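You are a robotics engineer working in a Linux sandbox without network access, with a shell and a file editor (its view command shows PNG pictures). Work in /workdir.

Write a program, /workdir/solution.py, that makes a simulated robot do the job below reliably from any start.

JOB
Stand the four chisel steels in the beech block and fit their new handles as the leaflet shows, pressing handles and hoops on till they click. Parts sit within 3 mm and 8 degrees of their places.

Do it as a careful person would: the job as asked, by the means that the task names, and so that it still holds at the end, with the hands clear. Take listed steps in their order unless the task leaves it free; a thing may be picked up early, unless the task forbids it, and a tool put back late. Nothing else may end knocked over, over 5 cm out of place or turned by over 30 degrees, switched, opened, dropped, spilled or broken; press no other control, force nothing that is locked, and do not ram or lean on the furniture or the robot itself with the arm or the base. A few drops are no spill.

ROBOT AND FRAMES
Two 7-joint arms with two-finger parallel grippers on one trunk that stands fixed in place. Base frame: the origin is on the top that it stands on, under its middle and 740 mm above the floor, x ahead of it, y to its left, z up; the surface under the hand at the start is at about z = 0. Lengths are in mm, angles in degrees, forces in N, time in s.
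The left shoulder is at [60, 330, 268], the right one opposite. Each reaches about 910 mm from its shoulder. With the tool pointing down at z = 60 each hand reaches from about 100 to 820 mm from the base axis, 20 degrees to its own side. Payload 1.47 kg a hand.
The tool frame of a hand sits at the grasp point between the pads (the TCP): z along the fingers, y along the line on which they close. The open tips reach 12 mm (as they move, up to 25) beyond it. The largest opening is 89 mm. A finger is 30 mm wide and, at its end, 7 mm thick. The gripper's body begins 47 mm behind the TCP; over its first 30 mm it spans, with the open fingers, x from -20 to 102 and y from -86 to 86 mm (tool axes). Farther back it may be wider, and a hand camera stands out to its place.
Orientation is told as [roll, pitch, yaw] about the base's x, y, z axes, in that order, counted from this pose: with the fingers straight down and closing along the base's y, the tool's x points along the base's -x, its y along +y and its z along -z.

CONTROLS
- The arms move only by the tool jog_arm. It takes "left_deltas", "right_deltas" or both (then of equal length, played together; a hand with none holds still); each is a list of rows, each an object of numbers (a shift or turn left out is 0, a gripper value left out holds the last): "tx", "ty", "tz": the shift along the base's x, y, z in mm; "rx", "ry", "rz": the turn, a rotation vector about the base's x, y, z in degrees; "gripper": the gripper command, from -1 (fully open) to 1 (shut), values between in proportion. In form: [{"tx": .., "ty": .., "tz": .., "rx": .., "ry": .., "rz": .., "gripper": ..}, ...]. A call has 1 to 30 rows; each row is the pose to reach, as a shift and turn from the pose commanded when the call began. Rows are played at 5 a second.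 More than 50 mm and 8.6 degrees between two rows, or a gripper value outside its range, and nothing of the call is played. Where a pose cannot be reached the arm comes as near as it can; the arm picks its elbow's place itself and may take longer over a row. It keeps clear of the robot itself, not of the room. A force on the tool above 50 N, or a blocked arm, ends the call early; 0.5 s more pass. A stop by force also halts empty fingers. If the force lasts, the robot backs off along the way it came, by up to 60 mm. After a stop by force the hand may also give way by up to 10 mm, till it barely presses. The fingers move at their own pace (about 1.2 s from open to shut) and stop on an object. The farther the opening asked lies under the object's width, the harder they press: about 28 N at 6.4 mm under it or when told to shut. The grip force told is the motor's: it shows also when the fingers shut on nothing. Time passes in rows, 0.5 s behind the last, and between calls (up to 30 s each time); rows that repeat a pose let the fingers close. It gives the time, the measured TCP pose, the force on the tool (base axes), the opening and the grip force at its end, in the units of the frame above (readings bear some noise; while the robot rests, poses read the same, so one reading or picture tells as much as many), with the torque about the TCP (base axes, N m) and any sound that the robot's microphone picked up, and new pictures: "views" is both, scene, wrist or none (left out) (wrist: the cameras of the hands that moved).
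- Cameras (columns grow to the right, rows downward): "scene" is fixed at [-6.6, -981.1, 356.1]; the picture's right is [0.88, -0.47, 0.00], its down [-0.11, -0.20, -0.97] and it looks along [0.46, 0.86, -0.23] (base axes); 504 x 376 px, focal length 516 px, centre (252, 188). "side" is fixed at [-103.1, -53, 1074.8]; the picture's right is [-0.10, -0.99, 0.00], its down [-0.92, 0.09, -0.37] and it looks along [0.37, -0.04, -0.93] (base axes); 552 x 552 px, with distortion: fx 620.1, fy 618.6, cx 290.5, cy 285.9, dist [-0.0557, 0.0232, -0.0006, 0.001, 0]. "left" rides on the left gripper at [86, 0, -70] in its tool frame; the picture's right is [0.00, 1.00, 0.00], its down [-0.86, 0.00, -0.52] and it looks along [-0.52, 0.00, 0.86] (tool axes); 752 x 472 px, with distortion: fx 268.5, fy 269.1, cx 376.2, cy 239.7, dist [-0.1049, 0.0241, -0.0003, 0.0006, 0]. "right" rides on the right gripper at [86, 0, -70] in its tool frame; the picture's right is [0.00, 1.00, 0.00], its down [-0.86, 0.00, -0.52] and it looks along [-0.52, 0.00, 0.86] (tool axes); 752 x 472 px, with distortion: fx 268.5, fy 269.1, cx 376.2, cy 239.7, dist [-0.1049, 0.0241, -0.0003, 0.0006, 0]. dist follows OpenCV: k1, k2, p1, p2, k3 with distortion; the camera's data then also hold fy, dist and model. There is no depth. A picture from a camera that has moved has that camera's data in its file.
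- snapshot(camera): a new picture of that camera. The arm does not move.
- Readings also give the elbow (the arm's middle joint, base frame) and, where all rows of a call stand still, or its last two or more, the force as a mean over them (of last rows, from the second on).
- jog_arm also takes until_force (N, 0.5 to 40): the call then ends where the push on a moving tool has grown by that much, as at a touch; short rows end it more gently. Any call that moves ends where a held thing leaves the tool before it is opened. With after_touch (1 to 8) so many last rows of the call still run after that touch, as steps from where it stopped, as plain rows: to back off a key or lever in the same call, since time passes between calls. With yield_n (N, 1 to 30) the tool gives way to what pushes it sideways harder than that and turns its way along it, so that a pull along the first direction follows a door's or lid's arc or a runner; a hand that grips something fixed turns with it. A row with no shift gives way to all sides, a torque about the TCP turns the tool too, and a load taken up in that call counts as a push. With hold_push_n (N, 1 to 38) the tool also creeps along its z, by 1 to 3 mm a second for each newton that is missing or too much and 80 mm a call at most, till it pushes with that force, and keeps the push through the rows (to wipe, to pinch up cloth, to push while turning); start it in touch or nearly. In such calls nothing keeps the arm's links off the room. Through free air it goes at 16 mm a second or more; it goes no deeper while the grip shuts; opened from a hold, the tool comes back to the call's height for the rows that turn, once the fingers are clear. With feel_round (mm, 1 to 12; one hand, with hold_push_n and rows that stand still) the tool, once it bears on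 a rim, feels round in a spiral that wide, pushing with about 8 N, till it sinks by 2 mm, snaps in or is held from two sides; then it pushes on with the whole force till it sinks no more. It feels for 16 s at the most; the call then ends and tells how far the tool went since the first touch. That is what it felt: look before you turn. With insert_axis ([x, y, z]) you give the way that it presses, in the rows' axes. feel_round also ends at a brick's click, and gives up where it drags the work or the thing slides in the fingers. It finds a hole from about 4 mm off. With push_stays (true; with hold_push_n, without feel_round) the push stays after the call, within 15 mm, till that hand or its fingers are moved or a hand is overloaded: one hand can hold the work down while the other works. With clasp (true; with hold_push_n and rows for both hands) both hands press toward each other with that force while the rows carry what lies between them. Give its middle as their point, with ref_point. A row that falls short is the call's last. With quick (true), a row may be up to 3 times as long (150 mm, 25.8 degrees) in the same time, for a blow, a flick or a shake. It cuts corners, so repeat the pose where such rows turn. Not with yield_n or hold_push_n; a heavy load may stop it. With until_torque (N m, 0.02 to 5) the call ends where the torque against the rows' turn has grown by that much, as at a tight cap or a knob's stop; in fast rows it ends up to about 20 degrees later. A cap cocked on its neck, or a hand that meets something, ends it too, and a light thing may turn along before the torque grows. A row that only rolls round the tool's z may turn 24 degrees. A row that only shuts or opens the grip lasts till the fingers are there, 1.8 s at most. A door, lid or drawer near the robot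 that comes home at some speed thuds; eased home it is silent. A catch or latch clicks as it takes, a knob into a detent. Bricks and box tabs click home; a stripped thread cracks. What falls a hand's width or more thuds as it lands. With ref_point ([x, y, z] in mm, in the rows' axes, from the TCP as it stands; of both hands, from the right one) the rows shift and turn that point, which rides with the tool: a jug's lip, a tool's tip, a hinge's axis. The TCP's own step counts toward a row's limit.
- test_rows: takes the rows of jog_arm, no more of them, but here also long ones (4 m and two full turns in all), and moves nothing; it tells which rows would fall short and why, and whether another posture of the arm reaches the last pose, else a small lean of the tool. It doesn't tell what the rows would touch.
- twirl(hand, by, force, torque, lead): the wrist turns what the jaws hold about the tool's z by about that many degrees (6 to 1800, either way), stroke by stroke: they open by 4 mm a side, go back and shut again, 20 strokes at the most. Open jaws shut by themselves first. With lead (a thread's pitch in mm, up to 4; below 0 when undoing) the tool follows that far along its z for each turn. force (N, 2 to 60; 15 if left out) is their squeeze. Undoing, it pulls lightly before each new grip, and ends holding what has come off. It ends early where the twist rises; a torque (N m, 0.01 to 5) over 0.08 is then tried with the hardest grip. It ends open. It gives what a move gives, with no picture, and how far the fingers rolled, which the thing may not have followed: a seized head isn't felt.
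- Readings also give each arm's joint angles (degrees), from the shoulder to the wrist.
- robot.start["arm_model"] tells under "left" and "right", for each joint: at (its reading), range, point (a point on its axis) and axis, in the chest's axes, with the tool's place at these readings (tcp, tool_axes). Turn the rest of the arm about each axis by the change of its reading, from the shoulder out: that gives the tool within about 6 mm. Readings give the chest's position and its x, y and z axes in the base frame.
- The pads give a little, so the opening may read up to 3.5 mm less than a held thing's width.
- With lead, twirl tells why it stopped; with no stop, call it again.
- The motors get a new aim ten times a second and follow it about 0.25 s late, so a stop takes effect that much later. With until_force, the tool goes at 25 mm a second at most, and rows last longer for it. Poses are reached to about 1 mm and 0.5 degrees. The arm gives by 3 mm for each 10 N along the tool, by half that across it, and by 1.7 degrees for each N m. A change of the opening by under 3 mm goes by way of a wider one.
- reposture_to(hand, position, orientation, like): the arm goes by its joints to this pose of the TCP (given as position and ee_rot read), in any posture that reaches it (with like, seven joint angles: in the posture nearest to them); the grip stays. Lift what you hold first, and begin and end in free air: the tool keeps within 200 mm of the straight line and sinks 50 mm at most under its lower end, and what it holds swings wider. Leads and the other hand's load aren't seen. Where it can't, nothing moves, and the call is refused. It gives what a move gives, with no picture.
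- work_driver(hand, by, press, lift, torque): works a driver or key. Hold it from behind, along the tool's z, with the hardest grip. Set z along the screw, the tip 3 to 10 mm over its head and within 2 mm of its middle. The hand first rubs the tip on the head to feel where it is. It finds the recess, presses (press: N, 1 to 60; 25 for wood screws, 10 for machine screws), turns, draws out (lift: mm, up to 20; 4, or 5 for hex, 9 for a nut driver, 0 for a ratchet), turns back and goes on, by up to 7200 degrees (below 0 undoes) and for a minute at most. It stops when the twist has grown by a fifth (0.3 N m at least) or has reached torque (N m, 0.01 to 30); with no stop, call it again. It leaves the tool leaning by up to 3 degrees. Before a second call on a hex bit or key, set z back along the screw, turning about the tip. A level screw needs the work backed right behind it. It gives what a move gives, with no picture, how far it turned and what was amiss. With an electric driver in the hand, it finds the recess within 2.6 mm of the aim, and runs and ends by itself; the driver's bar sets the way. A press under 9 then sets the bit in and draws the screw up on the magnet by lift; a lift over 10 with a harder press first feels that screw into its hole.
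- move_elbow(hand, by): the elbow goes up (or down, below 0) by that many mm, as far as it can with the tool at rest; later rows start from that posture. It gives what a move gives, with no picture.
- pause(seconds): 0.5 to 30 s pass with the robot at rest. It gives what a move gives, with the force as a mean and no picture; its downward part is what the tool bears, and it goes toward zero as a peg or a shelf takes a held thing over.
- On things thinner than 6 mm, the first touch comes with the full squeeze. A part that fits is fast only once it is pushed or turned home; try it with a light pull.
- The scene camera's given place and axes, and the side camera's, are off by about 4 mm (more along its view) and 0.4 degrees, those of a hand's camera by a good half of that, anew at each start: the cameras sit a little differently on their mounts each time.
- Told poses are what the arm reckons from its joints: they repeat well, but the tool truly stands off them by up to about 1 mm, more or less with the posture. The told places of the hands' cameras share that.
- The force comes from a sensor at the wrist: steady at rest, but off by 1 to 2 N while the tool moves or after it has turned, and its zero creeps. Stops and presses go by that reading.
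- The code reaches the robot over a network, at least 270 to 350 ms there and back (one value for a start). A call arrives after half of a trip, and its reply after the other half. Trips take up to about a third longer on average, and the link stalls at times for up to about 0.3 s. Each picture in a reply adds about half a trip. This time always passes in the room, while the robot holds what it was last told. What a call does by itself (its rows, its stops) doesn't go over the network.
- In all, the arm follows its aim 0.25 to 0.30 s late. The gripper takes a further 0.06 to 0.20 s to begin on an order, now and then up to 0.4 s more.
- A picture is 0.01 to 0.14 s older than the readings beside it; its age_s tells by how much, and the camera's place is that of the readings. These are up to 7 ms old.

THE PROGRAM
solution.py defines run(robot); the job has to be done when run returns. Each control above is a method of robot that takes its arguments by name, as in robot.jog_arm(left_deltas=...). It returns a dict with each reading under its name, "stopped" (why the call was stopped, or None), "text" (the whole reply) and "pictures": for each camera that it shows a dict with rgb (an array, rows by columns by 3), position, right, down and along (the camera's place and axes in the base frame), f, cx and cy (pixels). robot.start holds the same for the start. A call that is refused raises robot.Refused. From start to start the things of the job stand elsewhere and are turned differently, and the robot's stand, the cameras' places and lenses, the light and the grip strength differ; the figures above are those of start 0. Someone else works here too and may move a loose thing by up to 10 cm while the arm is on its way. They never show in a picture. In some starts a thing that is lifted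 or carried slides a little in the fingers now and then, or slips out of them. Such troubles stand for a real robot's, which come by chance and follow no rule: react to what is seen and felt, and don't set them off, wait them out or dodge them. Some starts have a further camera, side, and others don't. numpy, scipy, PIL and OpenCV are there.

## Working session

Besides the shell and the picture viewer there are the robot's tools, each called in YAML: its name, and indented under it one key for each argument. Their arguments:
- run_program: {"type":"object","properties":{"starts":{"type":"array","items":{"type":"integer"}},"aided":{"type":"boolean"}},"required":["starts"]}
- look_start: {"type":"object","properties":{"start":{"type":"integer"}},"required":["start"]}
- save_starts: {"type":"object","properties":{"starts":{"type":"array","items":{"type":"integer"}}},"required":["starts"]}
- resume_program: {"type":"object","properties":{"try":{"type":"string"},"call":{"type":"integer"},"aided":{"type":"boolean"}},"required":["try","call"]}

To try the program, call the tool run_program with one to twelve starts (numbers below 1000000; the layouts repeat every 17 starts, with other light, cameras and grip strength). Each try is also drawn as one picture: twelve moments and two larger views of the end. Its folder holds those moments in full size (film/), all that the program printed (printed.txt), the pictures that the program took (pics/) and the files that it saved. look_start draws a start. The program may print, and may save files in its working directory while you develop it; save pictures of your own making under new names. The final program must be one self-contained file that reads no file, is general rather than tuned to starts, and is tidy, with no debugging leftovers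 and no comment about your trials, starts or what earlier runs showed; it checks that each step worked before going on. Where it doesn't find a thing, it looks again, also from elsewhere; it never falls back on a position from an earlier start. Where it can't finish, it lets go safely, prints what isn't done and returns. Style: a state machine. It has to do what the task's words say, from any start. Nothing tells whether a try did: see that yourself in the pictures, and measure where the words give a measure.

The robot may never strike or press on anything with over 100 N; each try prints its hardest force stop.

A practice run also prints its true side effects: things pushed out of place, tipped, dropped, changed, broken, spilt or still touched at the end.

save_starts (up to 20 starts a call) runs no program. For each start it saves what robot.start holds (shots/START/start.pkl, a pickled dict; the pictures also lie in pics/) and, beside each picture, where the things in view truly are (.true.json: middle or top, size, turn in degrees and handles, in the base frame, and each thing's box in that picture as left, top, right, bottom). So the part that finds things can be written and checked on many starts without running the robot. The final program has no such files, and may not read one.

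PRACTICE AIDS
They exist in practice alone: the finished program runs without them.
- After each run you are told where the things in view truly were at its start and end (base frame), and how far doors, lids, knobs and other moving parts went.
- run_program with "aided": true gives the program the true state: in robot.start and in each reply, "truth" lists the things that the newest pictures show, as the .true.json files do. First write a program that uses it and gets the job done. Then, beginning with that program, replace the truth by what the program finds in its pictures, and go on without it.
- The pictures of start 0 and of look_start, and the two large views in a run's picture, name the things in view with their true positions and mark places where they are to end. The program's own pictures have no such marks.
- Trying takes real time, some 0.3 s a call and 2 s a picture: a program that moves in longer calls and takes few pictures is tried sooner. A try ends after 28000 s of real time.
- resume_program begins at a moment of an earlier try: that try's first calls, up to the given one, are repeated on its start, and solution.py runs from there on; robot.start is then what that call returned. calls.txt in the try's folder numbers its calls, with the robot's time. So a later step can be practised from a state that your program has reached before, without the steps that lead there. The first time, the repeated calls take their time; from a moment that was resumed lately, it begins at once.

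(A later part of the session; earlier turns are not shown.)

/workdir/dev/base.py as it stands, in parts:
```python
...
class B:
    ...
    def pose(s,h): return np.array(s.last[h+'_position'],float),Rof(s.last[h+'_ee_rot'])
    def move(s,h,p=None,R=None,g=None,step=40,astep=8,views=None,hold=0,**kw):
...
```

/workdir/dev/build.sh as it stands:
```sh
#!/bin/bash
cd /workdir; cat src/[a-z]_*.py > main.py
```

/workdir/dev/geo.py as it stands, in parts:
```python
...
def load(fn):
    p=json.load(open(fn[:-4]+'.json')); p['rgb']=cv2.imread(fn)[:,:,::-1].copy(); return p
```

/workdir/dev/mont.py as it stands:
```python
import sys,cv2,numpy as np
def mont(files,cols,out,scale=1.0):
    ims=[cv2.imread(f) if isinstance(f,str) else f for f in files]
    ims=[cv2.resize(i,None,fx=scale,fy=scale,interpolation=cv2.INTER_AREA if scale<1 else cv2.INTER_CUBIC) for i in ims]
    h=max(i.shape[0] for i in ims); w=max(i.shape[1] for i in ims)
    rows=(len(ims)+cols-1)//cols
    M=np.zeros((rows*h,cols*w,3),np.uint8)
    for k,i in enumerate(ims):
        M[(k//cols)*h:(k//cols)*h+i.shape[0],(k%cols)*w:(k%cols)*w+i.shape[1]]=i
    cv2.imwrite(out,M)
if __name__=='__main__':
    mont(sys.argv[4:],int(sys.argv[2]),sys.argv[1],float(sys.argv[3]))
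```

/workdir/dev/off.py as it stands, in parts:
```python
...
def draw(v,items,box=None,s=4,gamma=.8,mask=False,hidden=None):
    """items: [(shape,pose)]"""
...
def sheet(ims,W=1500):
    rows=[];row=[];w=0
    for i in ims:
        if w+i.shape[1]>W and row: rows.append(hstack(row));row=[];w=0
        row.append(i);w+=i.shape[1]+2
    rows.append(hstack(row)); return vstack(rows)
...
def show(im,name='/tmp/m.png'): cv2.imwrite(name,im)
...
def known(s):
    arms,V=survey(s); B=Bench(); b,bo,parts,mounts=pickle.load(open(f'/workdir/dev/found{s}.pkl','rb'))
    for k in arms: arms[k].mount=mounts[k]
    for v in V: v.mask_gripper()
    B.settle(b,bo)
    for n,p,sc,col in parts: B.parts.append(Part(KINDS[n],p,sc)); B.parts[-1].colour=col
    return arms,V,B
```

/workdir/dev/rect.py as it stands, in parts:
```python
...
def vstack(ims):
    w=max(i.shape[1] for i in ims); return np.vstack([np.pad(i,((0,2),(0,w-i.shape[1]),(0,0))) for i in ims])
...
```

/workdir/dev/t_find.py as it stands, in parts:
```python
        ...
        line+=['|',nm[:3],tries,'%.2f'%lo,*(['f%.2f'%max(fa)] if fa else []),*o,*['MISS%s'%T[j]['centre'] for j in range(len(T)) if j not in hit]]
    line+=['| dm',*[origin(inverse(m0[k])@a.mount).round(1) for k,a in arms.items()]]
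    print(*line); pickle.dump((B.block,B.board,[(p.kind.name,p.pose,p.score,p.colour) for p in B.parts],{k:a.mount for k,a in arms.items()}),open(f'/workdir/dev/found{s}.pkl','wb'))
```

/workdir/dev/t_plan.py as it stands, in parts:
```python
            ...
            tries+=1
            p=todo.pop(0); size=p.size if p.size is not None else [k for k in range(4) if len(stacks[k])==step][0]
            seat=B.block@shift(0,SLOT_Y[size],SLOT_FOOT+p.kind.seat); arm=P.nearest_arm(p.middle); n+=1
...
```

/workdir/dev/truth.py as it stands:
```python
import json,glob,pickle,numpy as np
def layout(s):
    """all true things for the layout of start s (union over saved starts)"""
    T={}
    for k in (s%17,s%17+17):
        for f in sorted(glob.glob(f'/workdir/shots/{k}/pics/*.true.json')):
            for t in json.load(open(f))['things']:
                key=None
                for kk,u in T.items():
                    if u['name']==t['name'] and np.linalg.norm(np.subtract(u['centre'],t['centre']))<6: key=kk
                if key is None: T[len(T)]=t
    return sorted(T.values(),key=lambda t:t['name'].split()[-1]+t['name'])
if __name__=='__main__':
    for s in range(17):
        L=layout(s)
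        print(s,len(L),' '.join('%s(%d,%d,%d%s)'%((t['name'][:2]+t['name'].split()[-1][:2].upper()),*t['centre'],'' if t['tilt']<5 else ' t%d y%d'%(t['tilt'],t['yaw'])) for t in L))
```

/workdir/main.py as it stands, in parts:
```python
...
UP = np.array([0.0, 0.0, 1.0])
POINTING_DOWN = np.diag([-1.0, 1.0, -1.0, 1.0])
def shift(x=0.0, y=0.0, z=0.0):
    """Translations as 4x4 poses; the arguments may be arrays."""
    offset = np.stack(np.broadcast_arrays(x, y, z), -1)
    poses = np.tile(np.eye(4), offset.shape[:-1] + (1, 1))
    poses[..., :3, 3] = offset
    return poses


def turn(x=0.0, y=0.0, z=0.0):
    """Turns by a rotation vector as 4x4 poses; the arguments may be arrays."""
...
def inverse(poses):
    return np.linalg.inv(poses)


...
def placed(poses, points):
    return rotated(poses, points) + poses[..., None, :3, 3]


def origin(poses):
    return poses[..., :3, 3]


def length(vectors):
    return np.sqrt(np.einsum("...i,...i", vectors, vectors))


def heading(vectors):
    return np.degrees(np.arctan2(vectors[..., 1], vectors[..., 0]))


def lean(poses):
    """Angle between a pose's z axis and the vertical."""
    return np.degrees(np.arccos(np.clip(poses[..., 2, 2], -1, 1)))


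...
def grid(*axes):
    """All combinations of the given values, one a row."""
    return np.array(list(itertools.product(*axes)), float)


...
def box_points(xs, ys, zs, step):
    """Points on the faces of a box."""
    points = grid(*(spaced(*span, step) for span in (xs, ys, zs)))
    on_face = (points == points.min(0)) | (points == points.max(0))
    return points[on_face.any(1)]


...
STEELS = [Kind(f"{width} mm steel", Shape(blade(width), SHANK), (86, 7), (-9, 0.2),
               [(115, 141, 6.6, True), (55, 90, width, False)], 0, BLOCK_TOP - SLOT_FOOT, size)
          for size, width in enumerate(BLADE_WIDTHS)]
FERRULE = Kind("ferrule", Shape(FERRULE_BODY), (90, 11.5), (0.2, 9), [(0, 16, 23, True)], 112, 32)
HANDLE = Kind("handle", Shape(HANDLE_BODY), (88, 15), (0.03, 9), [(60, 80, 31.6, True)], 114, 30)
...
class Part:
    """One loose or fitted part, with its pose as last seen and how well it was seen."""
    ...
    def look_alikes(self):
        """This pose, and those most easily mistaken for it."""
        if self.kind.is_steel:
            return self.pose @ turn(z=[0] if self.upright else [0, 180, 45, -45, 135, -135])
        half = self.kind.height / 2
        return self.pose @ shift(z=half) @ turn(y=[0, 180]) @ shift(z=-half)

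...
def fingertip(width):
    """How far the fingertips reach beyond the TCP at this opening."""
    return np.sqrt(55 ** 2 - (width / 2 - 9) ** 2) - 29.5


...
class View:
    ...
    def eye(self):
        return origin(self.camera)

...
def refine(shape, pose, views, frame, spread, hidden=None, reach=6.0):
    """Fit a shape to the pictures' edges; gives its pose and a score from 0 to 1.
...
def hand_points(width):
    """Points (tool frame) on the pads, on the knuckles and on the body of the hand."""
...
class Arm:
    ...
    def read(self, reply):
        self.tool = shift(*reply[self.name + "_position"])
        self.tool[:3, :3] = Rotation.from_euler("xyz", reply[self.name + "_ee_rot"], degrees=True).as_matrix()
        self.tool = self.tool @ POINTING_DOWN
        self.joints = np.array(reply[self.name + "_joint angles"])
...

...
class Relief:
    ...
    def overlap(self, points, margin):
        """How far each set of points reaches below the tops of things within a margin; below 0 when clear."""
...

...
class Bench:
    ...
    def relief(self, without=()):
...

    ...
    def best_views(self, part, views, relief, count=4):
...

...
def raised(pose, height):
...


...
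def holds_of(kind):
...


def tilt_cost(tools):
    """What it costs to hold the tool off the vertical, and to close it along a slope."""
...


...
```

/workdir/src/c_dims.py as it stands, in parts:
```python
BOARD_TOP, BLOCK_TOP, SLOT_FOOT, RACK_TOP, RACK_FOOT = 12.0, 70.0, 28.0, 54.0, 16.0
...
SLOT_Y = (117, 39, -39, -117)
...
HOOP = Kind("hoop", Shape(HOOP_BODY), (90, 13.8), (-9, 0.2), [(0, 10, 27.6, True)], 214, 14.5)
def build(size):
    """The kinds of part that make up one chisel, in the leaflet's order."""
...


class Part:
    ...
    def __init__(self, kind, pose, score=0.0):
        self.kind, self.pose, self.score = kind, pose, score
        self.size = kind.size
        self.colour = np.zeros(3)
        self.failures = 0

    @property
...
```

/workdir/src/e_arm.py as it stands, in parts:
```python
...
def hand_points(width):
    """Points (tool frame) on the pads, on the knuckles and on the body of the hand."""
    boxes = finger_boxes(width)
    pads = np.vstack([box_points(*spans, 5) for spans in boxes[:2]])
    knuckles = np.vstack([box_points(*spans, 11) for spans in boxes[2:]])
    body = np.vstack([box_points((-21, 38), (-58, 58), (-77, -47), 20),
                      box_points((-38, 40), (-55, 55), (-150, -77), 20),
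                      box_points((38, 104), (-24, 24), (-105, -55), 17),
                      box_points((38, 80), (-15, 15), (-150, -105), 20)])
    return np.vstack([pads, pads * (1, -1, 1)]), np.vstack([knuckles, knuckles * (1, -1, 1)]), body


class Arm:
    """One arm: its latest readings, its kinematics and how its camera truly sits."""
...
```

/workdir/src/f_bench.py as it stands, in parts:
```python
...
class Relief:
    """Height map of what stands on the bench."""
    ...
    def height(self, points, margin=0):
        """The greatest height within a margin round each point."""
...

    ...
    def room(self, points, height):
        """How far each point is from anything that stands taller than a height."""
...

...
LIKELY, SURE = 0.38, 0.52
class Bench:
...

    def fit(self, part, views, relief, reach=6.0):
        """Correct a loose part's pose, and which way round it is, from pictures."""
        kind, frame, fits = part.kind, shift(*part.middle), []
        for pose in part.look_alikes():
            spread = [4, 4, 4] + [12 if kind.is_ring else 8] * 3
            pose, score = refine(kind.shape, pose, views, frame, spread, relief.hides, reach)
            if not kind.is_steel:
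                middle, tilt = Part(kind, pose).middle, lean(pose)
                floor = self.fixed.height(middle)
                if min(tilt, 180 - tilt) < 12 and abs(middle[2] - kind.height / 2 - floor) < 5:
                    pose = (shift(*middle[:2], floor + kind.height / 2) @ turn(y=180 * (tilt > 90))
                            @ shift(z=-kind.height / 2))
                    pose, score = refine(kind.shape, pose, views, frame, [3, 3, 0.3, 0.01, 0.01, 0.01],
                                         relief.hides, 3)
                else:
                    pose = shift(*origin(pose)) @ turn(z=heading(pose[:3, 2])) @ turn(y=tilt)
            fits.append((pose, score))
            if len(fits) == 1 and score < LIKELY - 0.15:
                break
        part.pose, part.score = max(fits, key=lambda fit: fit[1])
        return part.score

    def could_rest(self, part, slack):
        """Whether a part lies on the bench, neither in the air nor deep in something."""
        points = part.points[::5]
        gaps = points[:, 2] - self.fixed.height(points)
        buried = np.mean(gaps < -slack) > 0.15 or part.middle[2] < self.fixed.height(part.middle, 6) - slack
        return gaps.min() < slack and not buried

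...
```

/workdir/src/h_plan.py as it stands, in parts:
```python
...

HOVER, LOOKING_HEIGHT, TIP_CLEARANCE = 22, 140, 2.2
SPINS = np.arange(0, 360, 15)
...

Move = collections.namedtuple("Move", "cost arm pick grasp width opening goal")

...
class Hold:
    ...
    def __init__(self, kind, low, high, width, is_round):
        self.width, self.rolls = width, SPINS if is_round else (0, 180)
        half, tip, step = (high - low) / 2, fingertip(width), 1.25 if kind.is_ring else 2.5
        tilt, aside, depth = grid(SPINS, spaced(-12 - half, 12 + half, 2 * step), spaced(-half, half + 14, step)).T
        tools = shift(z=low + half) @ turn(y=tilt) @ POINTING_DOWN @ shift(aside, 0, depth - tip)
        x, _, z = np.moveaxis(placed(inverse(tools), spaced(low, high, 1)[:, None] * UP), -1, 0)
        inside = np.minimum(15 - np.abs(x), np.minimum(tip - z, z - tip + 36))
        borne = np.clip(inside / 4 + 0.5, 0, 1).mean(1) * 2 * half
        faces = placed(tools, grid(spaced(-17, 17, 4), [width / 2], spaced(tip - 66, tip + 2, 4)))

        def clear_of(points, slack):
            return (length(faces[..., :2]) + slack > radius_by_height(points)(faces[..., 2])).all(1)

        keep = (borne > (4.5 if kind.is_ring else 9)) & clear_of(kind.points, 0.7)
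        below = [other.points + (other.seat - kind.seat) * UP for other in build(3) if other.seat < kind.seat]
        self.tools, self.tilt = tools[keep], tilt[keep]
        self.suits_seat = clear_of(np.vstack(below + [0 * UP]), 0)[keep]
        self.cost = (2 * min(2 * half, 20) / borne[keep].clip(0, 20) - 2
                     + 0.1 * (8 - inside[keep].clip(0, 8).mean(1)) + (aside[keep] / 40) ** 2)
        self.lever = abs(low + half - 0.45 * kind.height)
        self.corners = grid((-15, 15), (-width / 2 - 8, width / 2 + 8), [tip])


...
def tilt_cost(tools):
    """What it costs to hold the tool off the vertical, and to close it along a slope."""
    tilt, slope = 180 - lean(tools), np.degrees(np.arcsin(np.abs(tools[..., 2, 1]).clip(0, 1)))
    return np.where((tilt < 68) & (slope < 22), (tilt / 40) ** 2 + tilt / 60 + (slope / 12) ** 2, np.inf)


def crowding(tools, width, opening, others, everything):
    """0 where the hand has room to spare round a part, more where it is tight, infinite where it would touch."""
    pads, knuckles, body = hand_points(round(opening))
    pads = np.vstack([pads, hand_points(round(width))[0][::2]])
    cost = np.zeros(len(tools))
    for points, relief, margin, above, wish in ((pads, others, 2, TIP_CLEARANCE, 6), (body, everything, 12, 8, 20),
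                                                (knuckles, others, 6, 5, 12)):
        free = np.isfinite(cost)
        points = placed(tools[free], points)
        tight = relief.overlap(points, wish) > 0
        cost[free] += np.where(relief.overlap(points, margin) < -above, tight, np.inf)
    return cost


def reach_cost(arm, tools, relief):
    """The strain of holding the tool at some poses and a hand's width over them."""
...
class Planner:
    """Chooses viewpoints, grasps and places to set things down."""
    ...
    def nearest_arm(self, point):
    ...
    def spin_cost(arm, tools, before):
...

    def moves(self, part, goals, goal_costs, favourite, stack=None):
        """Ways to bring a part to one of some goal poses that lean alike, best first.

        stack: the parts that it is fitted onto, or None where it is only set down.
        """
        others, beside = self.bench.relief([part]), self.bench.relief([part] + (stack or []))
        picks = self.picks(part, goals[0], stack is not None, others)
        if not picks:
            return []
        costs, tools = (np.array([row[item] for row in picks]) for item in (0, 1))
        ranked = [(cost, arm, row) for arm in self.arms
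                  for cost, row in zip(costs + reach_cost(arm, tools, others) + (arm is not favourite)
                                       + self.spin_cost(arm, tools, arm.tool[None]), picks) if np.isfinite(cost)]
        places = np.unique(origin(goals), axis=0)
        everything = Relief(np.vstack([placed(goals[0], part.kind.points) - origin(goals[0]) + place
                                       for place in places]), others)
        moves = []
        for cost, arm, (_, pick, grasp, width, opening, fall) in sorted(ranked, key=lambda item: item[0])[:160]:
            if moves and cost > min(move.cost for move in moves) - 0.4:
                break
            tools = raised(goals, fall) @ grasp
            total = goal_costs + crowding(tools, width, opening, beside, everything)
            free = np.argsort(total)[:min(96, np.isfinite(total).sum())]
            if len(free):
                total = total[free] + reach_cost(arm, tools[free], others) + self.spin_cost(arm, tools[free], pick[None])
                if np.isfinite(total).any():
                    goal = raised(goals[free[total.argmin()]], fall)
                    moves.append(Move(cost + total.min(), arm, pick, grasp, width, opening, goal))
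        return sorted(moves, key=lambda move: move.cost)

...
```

```bash
cd /workdir/dev; cat > /tmp/t.py <<'EOF'
import sys; sys.path.insert(0,'/workdir/dev')
from off import *
for s in (34,38,40,50):
  _,V,B=known(s)
  p=[p for p in B.parts if p.kind is STEELS[3]][0]
  others=B.relief([p]); ev=B.relief(); print(s,p.pose.round(2)[:3].tolist())
  for h in holds_of(p.kind):
    tools=(p.pose@turn(z=np.array(h.rolls))[:,None]@h.tools).reshape(-1,4,4); tl=np.tile(h.tilt,len(h.rolls))
    ok=np.isfinite(tilt_cost(tools))&np.isfinite(np.tile(tilt_cost(h.tools),len(h.rolls))); a=ok.sum()
    ok&=others.overlap(placed(tools,h.corners),0)<-2.2
    T=tools[ok]; pads,kn,body=hand_points(round(h.width+16))
    print(len(h.tools),a,ok.sum(),(others.overlap(placed(T,pads),2)<-2.2).sum(),(others.overlap(placed(T,kn),6)<-5).sum(),(ev.overlap(placed(T,body),12)<-8).sum(),np.unique(h.tilt))
EOF
python3 /tmp/t.py
```

```text
34 [[-0.01, 1.0, -0.08, 487.59], [-0.1, 0.08, 0.99, -44.67], [1.0, 0.01, 0.1, 10.79]]
571 552 54 0 0 0 [  0.  15.  30.  45.  60.  75.  90. 105. 120. 135. 150. 210. 225. 240. 255. 270. 285. 300. 315. 330. 345.]
2778 696 8 8 8 0 [  0.  15.  30.  45.  60.  75.  90. 105. 120. 135. 150. 165. 180. 195. 210. 225. 240. 255. 270. 285. 300. 315. 330. 345.]
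38 [[-0.03, 0.99, 0.17, 410.29], [-0.09, -0.17, 0.98, 116.79], [1.0, 0.02, 0.09, 12.02]]
571 552 56 0 0 0 [  0.  15.  30.  45.  60.  75.  90. 105. 120. 135. 150. 210. 225. 240. 255. 270. 285. 300. 315. 330. 345.]
2778 696 10 0 0 0 [  0.  15.  30.  45.  60.  75.  90. 105. 120. 135. 150. 165. 180. 195. 210. 225. 240. 255. 270. 285. 300. 315. 330. 345.]
40 [[0.0, 0.54, -0.84, 277.26], [-0.0, 0.84, 0.54, 115.19], [1.0, 0.0, 0.0, 12.87]]
571 552 62 40 62 1 [  0.  15.  30.  45.  60.  75.  90. 105. 120. 135. 150. 210. 225. 240. 255. 270. 285. 300. 315. 330. 345.]
2778 696 2 0 2 2 [  0.  15.  30.  45.  60.  75.  90. 105. 120. 135. 150. 165. 180. 195. 210. 225. 240. 255. 270. 285. 300. 315. 330. 345.]
50 [[-0.06, 0.62, 0.78, 512.99], [-0.05, -0.79, 0.61, 388.51], [1.0, -0.0, 0.08, 0.53]]
571 552 34 22 24 0 [  0.  15.  30.  45.  60.  75.  90. 105. 120. 135. 150. 210. 225. 240. 255. 270. 285. 300. 315. 330. 345.]
2778 696 6 6 6 4 [  0.  15.  30.  45.  60.  75.  90. 105. 120. 135. 150. 165. 180. 195. 210. 225. 240. 255. 270. 285. 300. 315. 330. 345.]
```

```bash
cd /workdir; python3 - <<'EOF'
p='src/h_plan.py'; s=open(p).read()
s=s.replace("SPINS if is_round else (0, 180)","SPINS if is_round else (-8, 0, 8, 172, 180, 188)")
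s=s.replace("fingertip(width), 1.25 if kind.is_ring else 2.5","fingertip(width), 2.5 if kind is HANDLE else 1.25")
s=s.replace("(4.5 if kind.is_ring else 9)","(4.5 if kind.is_ring else 7)")
open(p,'w').write(s)
p='src/f_bench.py'; s=open(p).read()
old=s[s.index('    def fit(self, part'):s.index('    def could_rest')]
new='''    def level_rest(self, part):
        """The pose in which a part would stand or lie level, and how it could stray from that; None if it is far off."""
        kind, middle, tilt = part.kind, part.middle, lean(part.pose)
        along, floor = turn(z=heading(part.pose[:3, 2])) @ turn(y=tilt), self.fixed.height(middle)
        if kind.is_steel:
            face = 180 * (part.pose[2, 0] > 0)
            if tilt > 45 and abs(part.pose[2, 1]) < 0.3:
                return shift(*origin(part.pose)) @ along @ turn(z=face), along, [3, 3, 3, 3, 3, 0.5]
        elif min(tilt, 180 - tilt) < 12 and abs(middle[2] - kind.height / 2 - floor) < 5:
            pose = shift(*middle[:2], floor + kind.height / 2) @ turn(y=180 * (tilt > 90)) @ shift(z=-kind.height / 2)
            return pose, np.eye(4), [3, 3, 0.3, 0.01, 0.01, 0.01]
        return None

    def fit(self, part, views, relief, reach=6.0):
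        """Correct a loose part's pose, and which way round it is, from pictures."""
        kind, frame, fits = part.kind, shift(*part.middle), []
        for pose in part.look_alikes():
            spread = [4, 4, 4] + [12 if kind.is_ring else 8] * 3
            fitted = Part(kind, *refine(kind.shape, pose, views, frame, spread, relief.hides, reach))
            rest = self.level_rest(fitted)
            if rest:
                pose, axes, spread = rest
                pose, score = refine(kind.shape, pose, views, frame @ axes, spread, relief.hides, 3)
                if score > fitted.score - 0.07:
                    fitted = Part(kind, pose, score + 0.02)
            fits.append(fitted)
            if len(fits) == 1 and fitted.score < LIKELY - 0.15:
                break
        best = max(fits, key=lambda fitted: fitted.score)
        part.pose, part.score = best.pose, best.score
        if not kind.is_steel and 1 < lean(part.pose) < 179:
            part.pose = shift(*origin(part.pose)) @ turn(z=heading(part.pose[:3, 2])) @ turn(y=lean(part.pose))
        return part.score

'''
s=s.replace(old,new)
open(p,'w').write(s)
p='dev/t_find.py'; s=open(p).read()
s=s.replace("    print(*line);","    line+=['roll %d'%np.degrees(np.arctan2(p.pose[2,1],-p.pose[2,0])) for p in P if p.kind.is_steel]\n    print(*line);")
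s=s.replace("    line+=['| dm',*[origin(inverse(m0[k])@a.mount).round(1) for k,a in arms.items()]]\n","")
open(p,'w').write(s)
p='dev/t_plan.py'; s=open(p).read()
s=s.replace("[k for k in range(4) if len(stacks[k])==step][0]","([k for k in range(4) if len(stacks[k])==step]+[3])[0]").replace("tries<9","tries<7")
open(p,'w').write(s)
EOF
bash dev/build.sh; cd dev; (python3 t_find.py 34 35 36 37 38 39 40 41 42 > /tmp/f1.txt 2>&1 &) ; python3 t_find.py 43 44 45 46 47 48 49 50 > /tmp/f2.txt 2>&1; sleep 45; cat /tmp/f1.txt /tmp/f2.txt
```

```text
34 19s [0.48 0.48 0.47 0.1 ] | han 4 0.55 | fer 4 0.59 | bro 1 0.61 | hoo 4 0.54 (d3 40/40) roll 0
35 18s [0.63 0.63 0.64 0.2 ] | han 4 0.57 | fer 4 0.68 | bro 1 0.68 | hoo 4 0.73 roll -179
36 19s [0.61 0.66 0.58 0.16] | han 4 0.58 | fer 4 0.73 | bro 1 0.59 | hoo 4 0.58 roll 0
37 21s [0.65 0.67 0.63 0.12] | han 44 0.46 | fer 4 0.62 | bro 1 0.70 | hoo 4 0.60 (d1 0/180) roll -20
38 20s [0.61 0.61 0.61 0.17] | han 4 0.63 | fer 4 0.73 | bro 1 0.69 | hoo 4 0.55 roll 179
39 22s [0.58 0.58 0.56 0.15] | han 44 0.39 | fer 5 0.57 | bro 1 0.68 | hoo 4 0.56 (d0 179/0) roll -179
40 21s [0.66 0.66 0.63 0.16] | han 4 0.68 | fer 4 0.77 | bro 1 0.71 | hoo 4 0.76 (d0 0/180) roll 179
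41 32s [0.6  0.57 0.57 0.12] | han 4 0.63 | fer 4 0.56 | bro 44 0.48 f0.40 | hoo 4 0.61 roll -139
42 19s [0.63 0.64 0.62 0.09] | han 4 0.73 | fer 4 0.76 | bro 1 0.63 | hoo 5 0.59 roll 179
43 18s [0.58 0.54 0.54 0.13] | han 4 0.62 | fer 39 0.51 | bro 1 0.57 | hoo 4 0.66 roll 24
44 22s [0.44 0.56 0.55 0.1 ] | han 4 0.67 | fer 4 0.67 | bro 6 0.56 | hoo 4 0.68 roll 179
45 20s [0.53 0.57 0.54 0.07] | han 4 0.61 | fer 4 0.60 | bro 1 0.60 | hoo 4 0.66 roll 0
46 18s [0.6  0.62 0.6  0.06] | han 4 0.63 | fer 4 0.67 | bro 1 0.70 | hoo 4 0.61 roll -179
47 18s [0.63 0.58 0.65 0.11] | han 4 0.59 | fer 5 0.61 | bro 1 0.62 | hoo 5 0.53 roll 0
48 19s [0.54 0.6  0.54 0.13] | han 4 0.64 | fer 4 0.55 | bro 1 0.67 | hoo 4 0.67 roll 0
49 20s [0.67 0.65 0.66 0.14] | han 4 0.59 | fer 4 0.72 | bro 1 0.64 | hoo 4 0.67 roll -160
50 19s [0.6  0.63 0.61 0.12] | han 4 0.59 | fer 4 0.71 | bro 1 0.68 | hoo 4 0.63 roll -179
```

```bash
cd /workdir/dev; cat > /tmp/t.py <<'EOF'
import sys; sys.path.insert(0,'/workdir/dev')
from off import *
ims=[]
for s,k in ((37,HANDLE),(39,HANDLE),(41,STEELS[3]),(43,FERRULE)):
  _,V,B=known(s)
  p=min([p for p in B.parts if p.kind is k],key=lambda p:p.score); print(s,p.middle,p.score,lean(p.pose),p.colour)
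  for v in B.best_views(p,V,B.relief([p]),3): ims.append(draw(v,[(k.shape,p.pose)],s=3))
show(sheet(ims,1300))
EOF
python3 /tmp/t.py; (python3 t_plan.py 34 35 36 37 38 39 40 41 42 > /tmp/f1.txt 2>&1 &) ; time python3 t_plan.py 43 44 45 46 47 48 49 50 > /tmp/f2.txt 2>&1; sleep 20; cat /tmp/f1.txt /tmp/f2.txt
```

```text
37 [ 473.42 -370.9    68.7 ] 0.46134272525942954 0.0003614156053043691 [4.26 4.11 3.97]
39 [ 158.54 -127.13   16.4 ] 0.393375726202428 89.50067273306952 [5.5  5.41 5.15]
41 [502.26 302.1   11.59] 0.4824016367352358 89.96434498058207 [4.88 4.88 4.87]
43 [397.01 536.88  19.68] 0.5133279203874069 3.7653256949707266e-05 [4.58 4.41 4.01]
0 0.5s | NONE(481,26) l0.2[-1>+0] l0.5[+0>+0] l0.5[+0>+0] l7.1[+27>-59](481,26) | r0.7[+0>+0] l0.8[+0>+0] r2.0[+0>+0] l0.8[+0>+0] | NONE(156,-246) r1.5[-15>-15] r0.5[+0>+0] r0.0[+0>+0] NONE(156,-246) NONE(156,-246) NONE(156,-246) | parkr4.8[-25>+15]f1 r2.3[+15>+15] r2.5[+15>+14] r2.2[+0>+0] r2.8[+0>+0]
1 0.5s | l7.2[+40>-45](457,86) l1.2[+1>+0] l1.0[+1>+0] l0.8[+0>+0] | l1.3[+0>+0] l0.9[+0>+0] r1.8[+0>+0] l1.5[+0>+0] | r1.2[+0>+0] r1.3[+0>+0] r0.1[+0>+0] r0.1[+0>+0] | l2.6[-14>-15] l2.4[+0>+0] l2.5[+0>+0] r2.4[+0>+0]
2 0.4s | l8.7[+24>-60](505,377) l0.5[-1>+0] l0.6[+0>+0] l0.7[+1>+0] | l1.1[+0>+0] l0.8[+0>+0] l0.9[+0>+0] l0.7[+0>+0] | r5.0[+41>-44] r0.0[+0>+0] r0.1[+0>+0] r0.7[+0>+0] | parkr5.2[-11>+30]f-1 l2.9[-15>-15] parkl8.5[+0>-45]f-1 l2.0[+0>+0] r1.0[+0>+0] r2.8[-15>-14]
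3 0.5s | r12.6[-29>+60](248,95) l0.5[+0>+0] l0.7[+0>+0] l0.7[+0>+0] | l6.4[+8>-30](525,242) l0.9[+0>+0] l0.8[+0>+0] r1.8[+0>+0] | r0.8[+0>+0] l1.2[+0>+0] r0.2[+0>+0] r0.1[+0>+0] | r1.6[+0>+0] r2.4[+15>+14] r3.8[-15>-14] r1.6[+0>+0]
4 0.4s | NONE(422,187) l0.5[-1>+0] l0.6[+0>+0] l0.7[+1>+0] NONE(422,187) NONE(422,187) NONE(422,187) | l2.1[+0>+0] l1.4[+0>+0] l1.3[+0>+0] r1.9[+0>+0] | r0.0[+0>+0] r0.1[+0>+0] r0.8[+0>+0] l1.1[+0>+0] | parkr5.4[+28>-15]f3 r2.8[-15>-15] r2.3[+0>+0] r1.7[+0>+0] r1.4[+0>+0]
5 0.5s | l14.6[-33>+60](234,-37) l0.5[-1>+0] l0.5[+0>+0] l0.6[-1>+0] | l6.8[+44>-44](270,304) l1.3[+0>+0] l1.2[+0>+0] l0.7[+0>+0] | r7.3[-29>+60](158,-127) r0.1[+0>+0] r0.2[+0>+0] r1.6[+14>+15] | parkl8.1[+60>-30]f1 parkr9.4[-30>+59]f4 r2.4[+14>+14] l2.9[+0>+0] r1.5[+0>+0] l3.5[+0>+0]
6 0.5s | r19.8[+33>-60](216,154) l0.5[-1>+0] l0.6[+0>+0] l0.7[+0>+0] | r0.7[+0>+0] l3.1[-14>-15] r2.8[-15>-14] r1.7[+0>+0] | l1.0[+0>+0] r0.1[+0>+0] r0.2[+0>+0] r0.1[+0>+0] | r1.9[+0>+0] r1.5[+0>+0] r1.5[+0>+0] l3.0[+0>+0]
7 0.4s | r13.2[-30>+59 n](502,302) l0.4[-1>+0] l0.5[+0>+0] l0.5[+0>+0] | l6.0[+15>-29] l1.0[+0>+0] r2.1[+0>+0] r2.0[+0>+0] | r0.1[+0>+0] r0.1[+0>+0] r0.2[+0>+0] r0.2[+0>+0] | parkl8.3[+0>-45]f0 l2.4[+0>+0] r2.5[+15>+14] r2.7[+15>+15] l3.3[+0>+0]
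8 0.5s | l8.5[-32>+60](405,483) l0.7[+0>+0] l0.9[+1>+0] l0.7[+0>+0] | l1.5[+0>+0] r3.1[+15>+14] l0.8[+0>+0] l0.8[+0>+0] | l0.8[+0>+0] r0.1[+0>+0] r0.1[+0>+0] r0.1[+0>+0] | parkr7.0[+40>+0]f0 r2.3[+15>+15] r1.5[+0>+0] l2.6[+0>+0] l2.5[+0>+0]
9 0.6s | l14.8[+30>-60](434,217) l0.7[+0>+0] l0.8[+1>+0] l0.8[+0>+0] | r4.6[+0>+0] l1.5[+0>+0] l9.6[+29>+29](201,119) l0.9[+0>+0] | l0.5[+0>+0] r0.4[+0>+0] r0.6[+0>+0] l0.1[+0>+0] | l2.5[+0>+0] r1.4[+0>+0] l1.7[+0>+0] r2.4[+0>+0]
10 0.5s | l12.9[-25>+59](456,271) l0.4[-1>+0] l0.5[+1>+0] l0.5[+0>+0] | l5.7[+30>-60] r1.8[+0>+0] l0.7[+0>+0] r1.6[+0>+0] | r0.0[+0>+0] r0.1[+0>+0] r0.1[+0>+0] r0.2[+0>+0] | r2.7[-14>-14] l2.4[+0>+0] r1.4[+0>+0] r1.5[+0>+0]
11 0.5s | r11.0[+27>-59](220,313) l0.5[+0>+0] l0.8[+0>+0] l0.7[+1>+0] | l2.6[-14>-15] l17.8[+59>+60](190,8) l3.1[-15>-15] r1.8[+0>+0] | r0.1[+0>+0] l0.6[+0>+0] r0.2[+0>+0] r0.3[+0>+0] | r1.5[+0>+0] l2.9[+0>+0] r3.5[-14>-15] l2.4[+0>+0]
12 0.5s | l12.6[-25>+60](441,235) l0.6[+0>+0] l0.7[+0>+0] l0.7[+0>+0] | r4.6[+30>+29] r1.9[+0>+0] l1.2[+0>+0] l2.5[+0>+0] | l0.2[+0>+0] l1.2[+0>+0] l0.2[+0>+0] r0.1[+0>+0] | parkl5.2[+17>-15]f0 l2.3[+15>+15] r2.5[+0>+0] r1.3[+0>+0] l2.0[+0>+0]
13 0.3s | NONE(487,28) l0.6[+0>+0] l0.7[+0>+0] l0.7[+0>+0] NONE(487,28) NONE(487,28) NONE(487,28) | NONE(205,117) l0.8[+0>+0] l2.2[+15>+14] r3.7[+15>+14] NONE(205,117) NONE(205,117) NONE(205,117) | NONE(176,80) r1.0[+15>+14] r1.0[+14>+14] r0.1[+0>+0] NONE(176,80) NONE(176,80) NONE(176,80) | parkl5.1[+11>-30]f0 l2.0[+0>+0] r1.8[+0>+0] r0.9[+0>+0] r1.4[+0>+0]
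14 0.4s | NONE(162,-140) l0.3[-1>+0] l0.3[+0>+0] l0.6[-1>+0] NONE(162,-140) NONE(162,-140) NONE(162,-140) | r4.5[-10>+30] r3.1[-14>-14] l1.3[+0>+0] l4.8[+0>+0] | r0.4[+0>+0] r1.5[-14>-15] r0.4[+0>+0] r0.3[+0>+0] | r2.7[-14>-14] r6.4[-30>-29](26,-441) l4.0[+14>+14] r1.5[+0>+0]
15 0.4s | l14.1[+59>-30 n](319,277) l0.5[-1>+0] l0.6[+0>+0] l0.7[+1>+0] | l1.4[+0>+0] r2.0[+0>+0] r2.6[+0>+0] l1.6[+0>+0] | NONE(571,-501) r1.9[-15>-15] l0.1[+0>+0] l1.0[+0>+0] NONE(571,-501) NONE(571,-501) NONE(571,-501) | l1.4[+0>+0] r2.2[+0>+0] l2.5[+0>+0] r1.4[+0>+0]
16 0.4s | NONE(569,432) l0.7[+1>+0] l0.8[+1>+0] l0.7[+1>+0] NONE(569,432) NONE(569,432) NONE(569,432) | l0.9[+0>+0] r1.8[+0>+0] l2.6[-14>-14] r2.3[+0>+0] | l7.1[+27>-59](204,-323) r10.7[+59>-30](42,-96) r0.1[+0>+0] r1.1[+14>+14] | parkl6.6[+1>-45]f-1 l4.2[-30>-29] l2.7[-14>-14] r1.5[+0>+0] r3.5[-14>-14]
real	1m6.046s
user	1m4.720s
sys	0m0.603s
```

View /tmp/m.png

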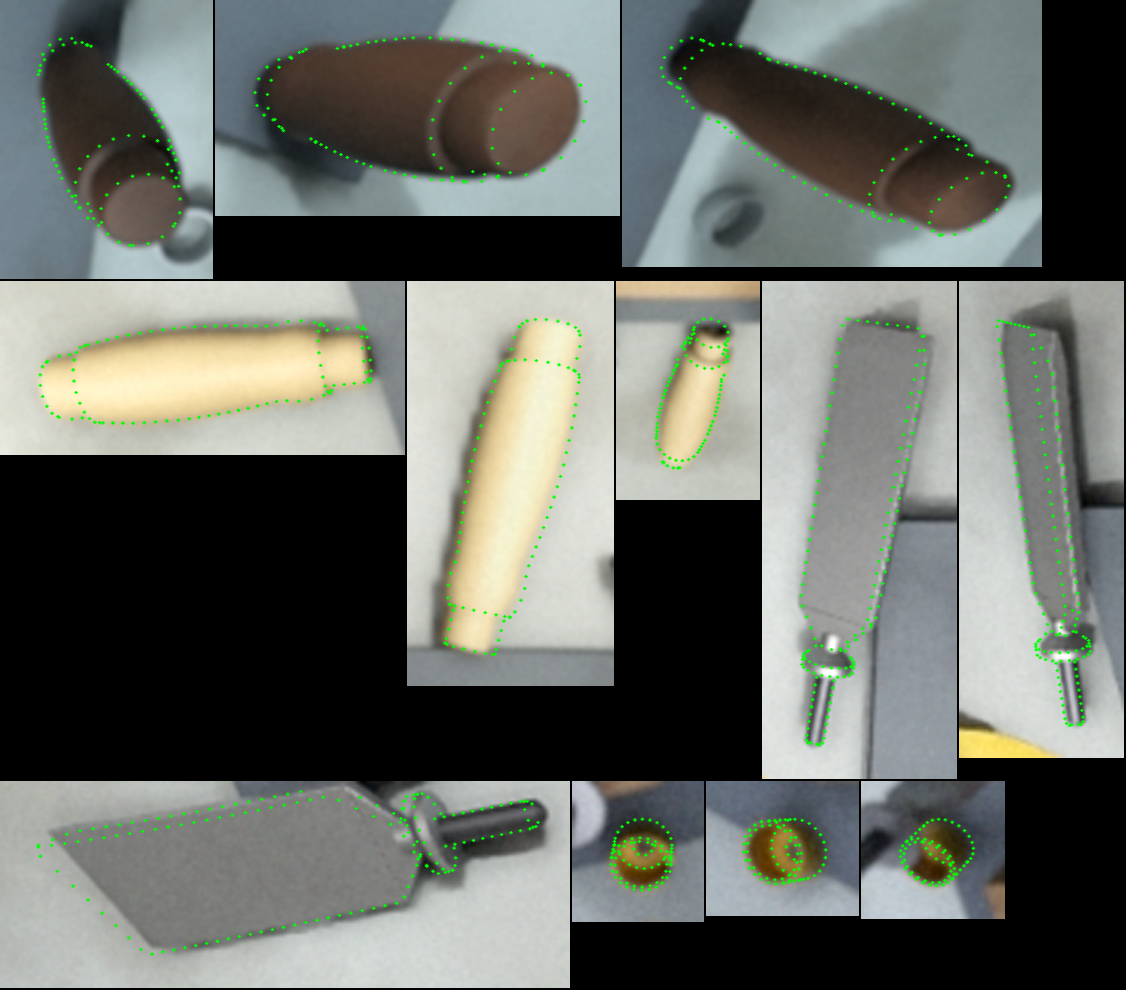

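```bash
cd /workdir; python3 - <<'EOF'
p='src/h_plan.py'; s=open(p).read()
s=s.replace('"cost arm pick grasp width opening goal"','"cost part arm pick grasp width opening goal fits"')
s=s.replace("(tilt / 40) ** 2 + tilt / 60 + (slope / 12) ** 2","(tilt / 45) ** 4 + tilt / 25 + (slope / 12) ** 2")
s=s.replace("(body, everything, 12, 8, 20),","(body, everything, 8, 7, 16),")
old=s[s.index('    def moves(self'):]
new='''    def best_move(self, part, goals, goal_costs, favourite, stack=None):
        """The best way to bring a part to one of some goal poses that lean alike, or None.

        stack: the parts that it is fitted onto; None where it is only set down.
        """
        fits = stack is not None
        others, beside = self.bench.relief([part]), self.bench.relief([part] + (stack or []))
        picks = self.picks(part, goals[0], fits, others) if np.isfinite(goal_costs).any() else []
        if not picks:
            return None
        costs, tools = (np.array([row[item] for row in picks]) for item in (0, 1))
        ranked = [(cost, arm, row) for arm in self.arms
                  for cost, row in zip(costs + reach_cost(arm, tools, others) + (arm is not favourite)
                                       + self.spin_cost(arm, tools, arm.tool[None]), picks) if np.isfinite(cost)]
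        standing = placed(goals[::len(SPINS)], part.kind.points).reshape(-1, 3)
        everything, best = Relief(standing, others) if lean(goals[0]) < 8 else others, None
        for cost, arm, (_, pick, grasp, width, opening, fall) in sorted(ranked, key=lambda item: item[0])[:120]:
            if best and cost + goal_costs.min() > best.cost - 0.4:
                break
            tools = raised(goals, fall) @ grasp
            total = goal_costs + crowding(tools, width, opening, beside, everything)
            free = np.argsort(total)[:min(48, np.isfinite(total).sum())]
            if len(free):
                total = (cost + total[free] + reach_cost(arm, tools[free], others)
                         + self.spin_cost(arm, tools[free], pick[None]))
                if total.min() < (best.cost if best else np.inf):
                    goal = raised(goals[free[total.argmin()]], fall)
                    best = Move(total.min(), part, arm, pick, grasp, width, opening, goal, fits)
        return best

    def fitting(self, part, seat, stack, arm):
        """The best way to fit a part at a seat; a steel is to show its bevel to the robot."""
        spins = np.array([0, 180]) if part.kind.is_steel else SPINS
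        return self.best_move(part, seat @ turn(z=spins), spins * part.kind.is_steel / 10, arm, stack)

    def free_spots(self, part, relief):
        """Level places on the board with room round them, and what they cost."""
        spots = placed(self.bench.board, grid(np.arange(-95, 156, 10), np.arange(-360, 361, 10), [BOARD_TOP]))
        near, tall = relief.room(spots, BOARD_TOP + 1), relief.room(spots, 40)
        costs = (np.maximum(0, 50 - near) / 10 + np.maximum(0, 100 - tall) / 40 + length(spots - part.middle) / 400
                 + 3 * (length(spots - part.middle) < 50))
        chosen = []
        for index in np.argsort(costs):
            if near[index] > 28 and len(chosen) < 10 and (length(spots[chosen] - spots[index]) > 50).all():
                chosen.append(index)
        return spots[chosen], costs[chosen]

    def parking(self, part, attitude, arm):
        """The best way to set a part down on a free spot; laid down, it must leave room for a slanting grasp."""
        relief, kind = self.bench.relief([part]), part.kind
        spots, costs = self.free_spots(part, relief)
        attitude = attitude @ shift(z=-kind.height / 2)
        attitude = raised(attitude, -placed(attitude, kind.points)[:, 2].min())
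        goals = (shift(*spots.T)[:, None] @ turn(z=SPINS) @ attitude).reshape(-1, 4, 4)
        points, costs = placed(goals, kind.points[::23]), np.repeat(costs, len(SPINS))
        costs[(relief.overlap(points, 12) > 1) | (self.bench.floor(points) == 0).any(1)] = np.inf
        if len(goals) and lean(attitude) > 45:
            low, high, width, _ = kind.holds[0]
            tools = (shift(*placed(goals, (low + high) / 2 * UP[None])[:, 0, :2].T, BOARD_TOP + 34)
                     @ turn(z=heading(goals[:, :3, 2])) @ turn(y=45) @ POINTING_DOWN)
            costs += crowding(tools, width, width + 16, relief, relief)
            costs += np.min([reach_cost(each, tools, relief) for each in self.arms], axis=0)
        return self.best_move(part, goals, costs, arm) if len(goals) else None

    def direct(self, part, seat, stack, arm):
        """The best way to fit a part, or to set it down so that it can be fitted; its cost includes what follows."""
        kind, options = part.kind, []
        if part.upright or kind is not HOOP:
            options.append((self.fitting(part, seat, stack, arm), 0))
        if not (options and options[0][0] and options[0][0].cost < EASY):
            lying = turn(y=kind.lying[0])
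            if kind.is_steel:
                options += [(self.parking(part, lying @ turn(z=face), arm), 9) for face in (0, 180)]
            else:
                options.append((self.parking(part, np.eye(4), arm), 4))
                if lean(part.pose) > 60:
                    options += [(self.parking(part, side, arm), 9 + 9 * kind.is_ring) for side in (lying, inverse(lying))]
        return cheapest(move._replace(cost=move.cost + later) for move, later in options if move)

    def next_move(self, part, seat, stack, arm):
        """The best next move toward fitting a part; that may be to put a neighbour out of the way."""
        options = [self.direct(part, seat, stack, arm)]
        if not options[0] or options[0].cost > 2 * EASY:
            points = part.points[::5]
            gaps = {other: length(points - other.middle).min() for other in self.bench.parts
                    if other is not part and not other.fitted and not other.kind.is_steel}
            for other in sorted((other for other in gaps if gaps[other] < 130), key=gaps.get)[:3]:
                self.bench.parts.remove(other)
                freed = self.direct(part, seat, stack, arm)
                self.bench.parts.append(other)
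                attitude = turn(y=other.kind.lying[0] * (lean(other.pose) > 60))
                aside = freed and self.parking(other, attitude, self.nearest_arm(other.middle))
                options.append(aside and aside._replace(cost=aside.cost + freed.cost + 2))
        return cheapest(options)


def cheapest(moves):
    return min(filter(None, moves), key=lambda move: move.cost, default=None)
'''
s=s.replace(old,new).replace("HOVER, LOOKING_HEIGHT, TIP_CLEARANCE = 22, 140, 2.2","HOVER, LOOKING_HEIGHT, TIP_CLEARANCE, EASY = 22, 140, 2.2, 8")
open(p,'w').write(s)
p='src/c_dims.py'; s=open(p).read()
s=s.replace("        self.failures = 0\n","        self.fitted, self.failures = False, 0\n")
open(p,'w').write(s)
p='src/f_bench.py'; s=open(p).read()
s=s.replace("[3, 3, 0.3, 0.01, 0.01, 0.01]","[3, 3, 0.1, 0.01, 0.01, 0.01]")
open(p,'w').write(s)
p='src/e_arm.py'; s=open(p).read()
s=s.replace('''    body = np.vstack([box_points((-21, 38), (-58, 58), (-77, -47), 20),
                      box_points((-38, 40), (-55, 55), (-150, -77), 20),
                      box_points((38, 104), (-24, 24), (-105, -55), 17),
                      box_points((38, 80), (-15, 15), (-150, -105), 20)])''','''    body = np.vstack([box_points((-21, 38), (-58, 58), (-77, -47), 15),
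                      box_points((-38, 40), (-55, 55), (-150, -77), 16),
                      box_points((38, 104), (-24, 24), (-105, -55), 14),
                      box_points((38, 80), (-15, 15), (-150, -105), 16)])''')
open(p,'w').write(s)
EOF
cat > dev/t_plan.py <<'EOF'
from off import *
def desc(m):
    t=m.goal@m.grasp
    def tl(T): return '%+d'%((180-lean(T))*np.sign(T[2,0]+1e-6))
    z=''
    if m.part.kind.is_steel: z=('T' if m.width<8 else 'B')+('!' if m.fits and m.goal[0,0]<0 else '')
    return '%s%s%.1f[%s>%s%s]'%(z,m.arm.name[0],m.cost,tl(m.pick),tl(t),' n' if m.opening-m.width<10 else '')
for s in map(int,sys.argv[1:]):
    _,V,B=known(s); st=pickle.load(open(f'/workdir/shots/{s%17}/start.pkl','rb'))
    arms=[Arm(n,st) for n in ('left','right')]; P=Planner(B,arms); stacks=[[],[],[],[]]; out=[]; t0=time.time(); n=0
    for k,p in enumerate([p for p in B.parts if p.kind is HANDLE]): p.size=k
    for step in range(4):
        todo=[p for p in B.parts if p.kind in [build(k)[step] for k in range(4)]]
        todo.sort(key=lambda p:p.upright if step==2 else not p.upright); out.append('|'); tries=0
        while todo and tries<9:
            tries+=1
            p=todo.pop(0); size=p.size if p.size is not None else ([k for k in range(4) if len(stacks[k])==step]+[3])[0]
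            seat=B.block@shift(0,SLOT_Y[size],SLOT_FOOT+p.kind.seat); arm=P.nearest_arm(p.middle); n+=1
            m=P.next_move(p,seat,stacks[size],arm)
            if not m: out.append('NONE(%d,%d)'%tuple(p.middle[:2])); todo.append(p); continue
            q=m.part
            if not m.fits:
                out.append(('park' if q is p else 'ASIDE-'+q.kind.name)+desc(m)+'f%d'%(placed(m.goal,q.kind.points)[:,2].min()-12)+'(%d,%d)'%tuple(q.middle[:2])); q.pose=m.goal; q.pose=raised(q.pose,12-q.points[:,2].min()); todo.insert(0,p); continue
            if m.cost>4: out.append(desc(m)+('(%d,%d)'%tuple(p.middle[:2]) if m.cost>6 else ''))
            p.pose=m.goal; p.fitted=True; stacks[size].append(p)
    print(s%17,'%.0fs'%((time.time()-t0)),*out,flush=True)
EOF
bash dev/build.sh; cd dev; (python3 t_plan.py 34 35 36 37 38 39 40 41 42 > /tmp/f1.txt 2>&1 &) ; time python3 t_plan.py 43 44 45 46 47 48 49 50 > /tmp/f2.txt 2>&1; sleep 20; cat /tmp/f1.txt /tmp/f2.txt
```

```text
0 11s | Bl8.6[+42>-44](481,26) | | parkl13.4[-2>-1]f0(156,-246) l7.2[+42>-44](458,-199) | parkr8.8[-25>+15]f1(519,-433)
1 9s | Tl8.0[+40>-45](457,86) | | |
2 9s | Tl10.2[+34>-45](505,377) | | r6.4[+41>-44](458,-448) | parkr9.1[-11>+30]f0(523,-325) parkl12.5[+0>-45]f-1(208,-340)
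3 9s | Tr15.3[-29>+60](248,95) | l6.8[+8>-30](525,242) | | r4.3[-15>-14]
4 9s | parkBl15.7[-9>-10]f-1(422,187) Tl12.2[+40>-45](439,-159) | | | parkr9.6[+28>-15]f3(252,-397)
5 12s | parkBr11.8[-3>+4]f0(234,-37) Tr8.5[+40>-44](460,-40) | l8.3[+44>-44](270,304) | r9.9[-29>+60](158,-127) | parkl29.2[+60>-30]f1(248,-366) parkr14.9[+44>-45]f9(460,-240)
6 9s | parkTr12.8[+0>+4]f0(216,154) Tl7.8[+40>-45](469,60) | | |
7 8s | Tr14.2[+45>-44 n](502,302) | l5.5[+15>-30] | | parkl12.3[+0>-45]f0(207,-308)
8 8s | Tl11.1[-32>+60](405,483) | | | parkr10.9[+40>+0]f0(216,-347)
9 12s | parkTl15.9[+9>-15]f0(434,217) Tl8.0[+40>-45](459,30) | r4.6[+0>+0] l8.5[+29>+29](201,119) | |
10 11s | parkTl15.0[+4>+4]f0(456,271) Br11.7[+26>-60](239,29) | l8.6[+30>-60](529,298) | |
11 9s | Br11.7[+42>-44](220,313) | l6.6[+0>+0 n](190,8) | |
12 10s | parkBl11.1[+4>+4]f0(441,235) Tl8.2[+40>-44](459,188) | r5.3[+30>+29] | | parkl9.0[+17>-15]f0(204,27)
13 9s | parkBl11.0[-2>-3]f0(487,28) Tl7.9[+40>-44](460,219) | r4.1[+15>+14] ASIDE-handlel9.5[+7>-1]f0(176,80) r4.2[-12>+29] | l6.3[+42>-45](460,139) | parkl9.6[+11>-30]f0(222,-293)
14 9s | parkBl12.5[+0>-4]f0(162,-140) Tl9.9[+40>-44](410,-59) | r5.1[-10>+30] | | r7.0[-30>-29](26,-441)
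15 8s | parkBl14.7[+11>+8]f0(319,277) Tr7.6[+40>-45](459,-99) | | parkr10.9[+2>+2]f0(571,-501) l7.3[+42>-44](459,-189) |
16 10s | parkBl12.1[+4>+4]f0(569,432) Tl8.1[+40>-45](409,49) | | l9.7[+27>-59](204,-323) r13.2[+59>-30](42,-96) | parkl11.1[+1>-45]f-1(158,1) r4.5[+15>+14]
real	1m19.579s
user	1m18.368s
sys	0m0.535s
```

```bash
cd /workdir/dev; cat > /tmp/t.py <<'EOF'
import sys; sys.path.insert(0,'/workdir/dev')
from off import *
C={}
for s in range(34,51):
    b,bo,parts,m=pickle.load(open(f'found{s}.pkl','rb')); T=[t for t in layout(s) if 'handle' in t['name']]; row={}
    for n,p,sc,col in parts:
        if n=='handle':
            t=min(T,key=lambda t:length(t['centre']-Part(HANDLE,p).middle)); row[t['name'][:2]]=col
    C[s]=np.array([row[k] for k in ('as','bo','st','wa')])
A=np.array(list(C.values())); P=A.mean(0); print(P)
F=lambda c: np.stack([c.mean(-1)*.5,c[...,0]-c[...,1],c[...,1]-c[...,2]],-1)
print(F(P)); print(F(A).std(0)); print(F(A-A.mean(1,keepdims=True)).std(0))
for s,c in C.items():
    sc=sorted((np.square(F(c-P[list(q)])-.7*F(c-P[list(q)]).mean(0)).sum().round(3),q) for q in itertools.permutations(range(4)))
    print(s,sc[0],sc[1][0],[int(np.square(F(x-P)).sum(1).argmin()) for x in c])
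EOF
python3 /tmp/t.py | cut -c1-100; grep -n "heard" -r /workdir/runs/*/printed.txt | head -5 | cut -c1-400
```

```text
[[4.89 4.77 4.51]
 [4.77 4.4  3.94]
 [4.57 3.99 3.92]
 [4.23 4.03 3.92]]
[[2.36 0.13 0.26]
 [2.19 0.37 0.46]
 [2.08 0.58 0.07]
 [2.03 0.19 0.12]]
[[0.11 0.03 0.04]
 [0.07 0.04 0.08]
 [0.1  0.09 0.03]
 [0.04 0.03 0.04]]
[[0.1  0.03 0.03]
 [0.07 0.04 0.05]
 [0.08 0.07 0.02]
 [0.04 0.03 0.03]]
34 (np.float32(0.08), (0, 1, 2, 3)) 0.242 [0, 1, 2, 3]
35 (np.float32(0.005), (0, 1, 2, 3)) 0.232 [0, 1, 2, 3]
36 (np.float32(0.055), (0, 1, 2, 3)) 0.416 [0, 1, 2, 3]
37 (np.float32(0.011), (0, 1, 2, 3)) 0.224 [0, 1, 2, 3]
38 (np.float32(0.024), (0, 1, 2, 3)) 0.254 [0, 1, 2, 3]
39 (np.float32(0.093), (0, 1, 2, 3)) 0.331 [0, 1, 2, 3]
40 (np.float32(0.013), (0, 1, 2, 3)) 0.243 [0, 1, 2, 3]
41 (np.float32(0.007), (0, 1, 2, 3)) 0.282 [0, 1, 2, 3]
42 (np.float32(0.024), (0, 1, 2, 3)) 0.251 [0, 1, 2, 3]
43 (np.float32(0.009), (0, 1, 2, 3)) 0.243 [0, 1, 2, 3]
44 (np.float32(0.012), (0, 1, 2, 3)) 0.234 [0, 1, 2, 3]
45 (np.float32(0.017), (0, 1, 2, 3)) 0.173 [0, 1, 2, 3]
46 (np.float32(0.009), (0, 1, 2, 3)) 0.27 [0, 1, 2, 3]
47 (np.float32(0.102), (0, 1, 2, 3)) 0.338 [0, 1, 2, 3]
48 (np.float32(0.013), (0, 1, 2, 3)) 0.212 [0, 1, 2, 3]
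49 (np.float32(0.024), (0, 1, 2, 3)) 0.217 [0, 1, 2, 3]
50 (np.float32(0.113), (0, 1, 2, 3)) 0.285 [0, 1, 2, 3]
/workdir/runs/008_start4/printed.txt:68:      >> heard: thud
/workdir/runs/010_start10/printed.txt:33:      >> heard: snap
/workdir/runs/010_start10/printed.txt:70:      >> heard: snap
```

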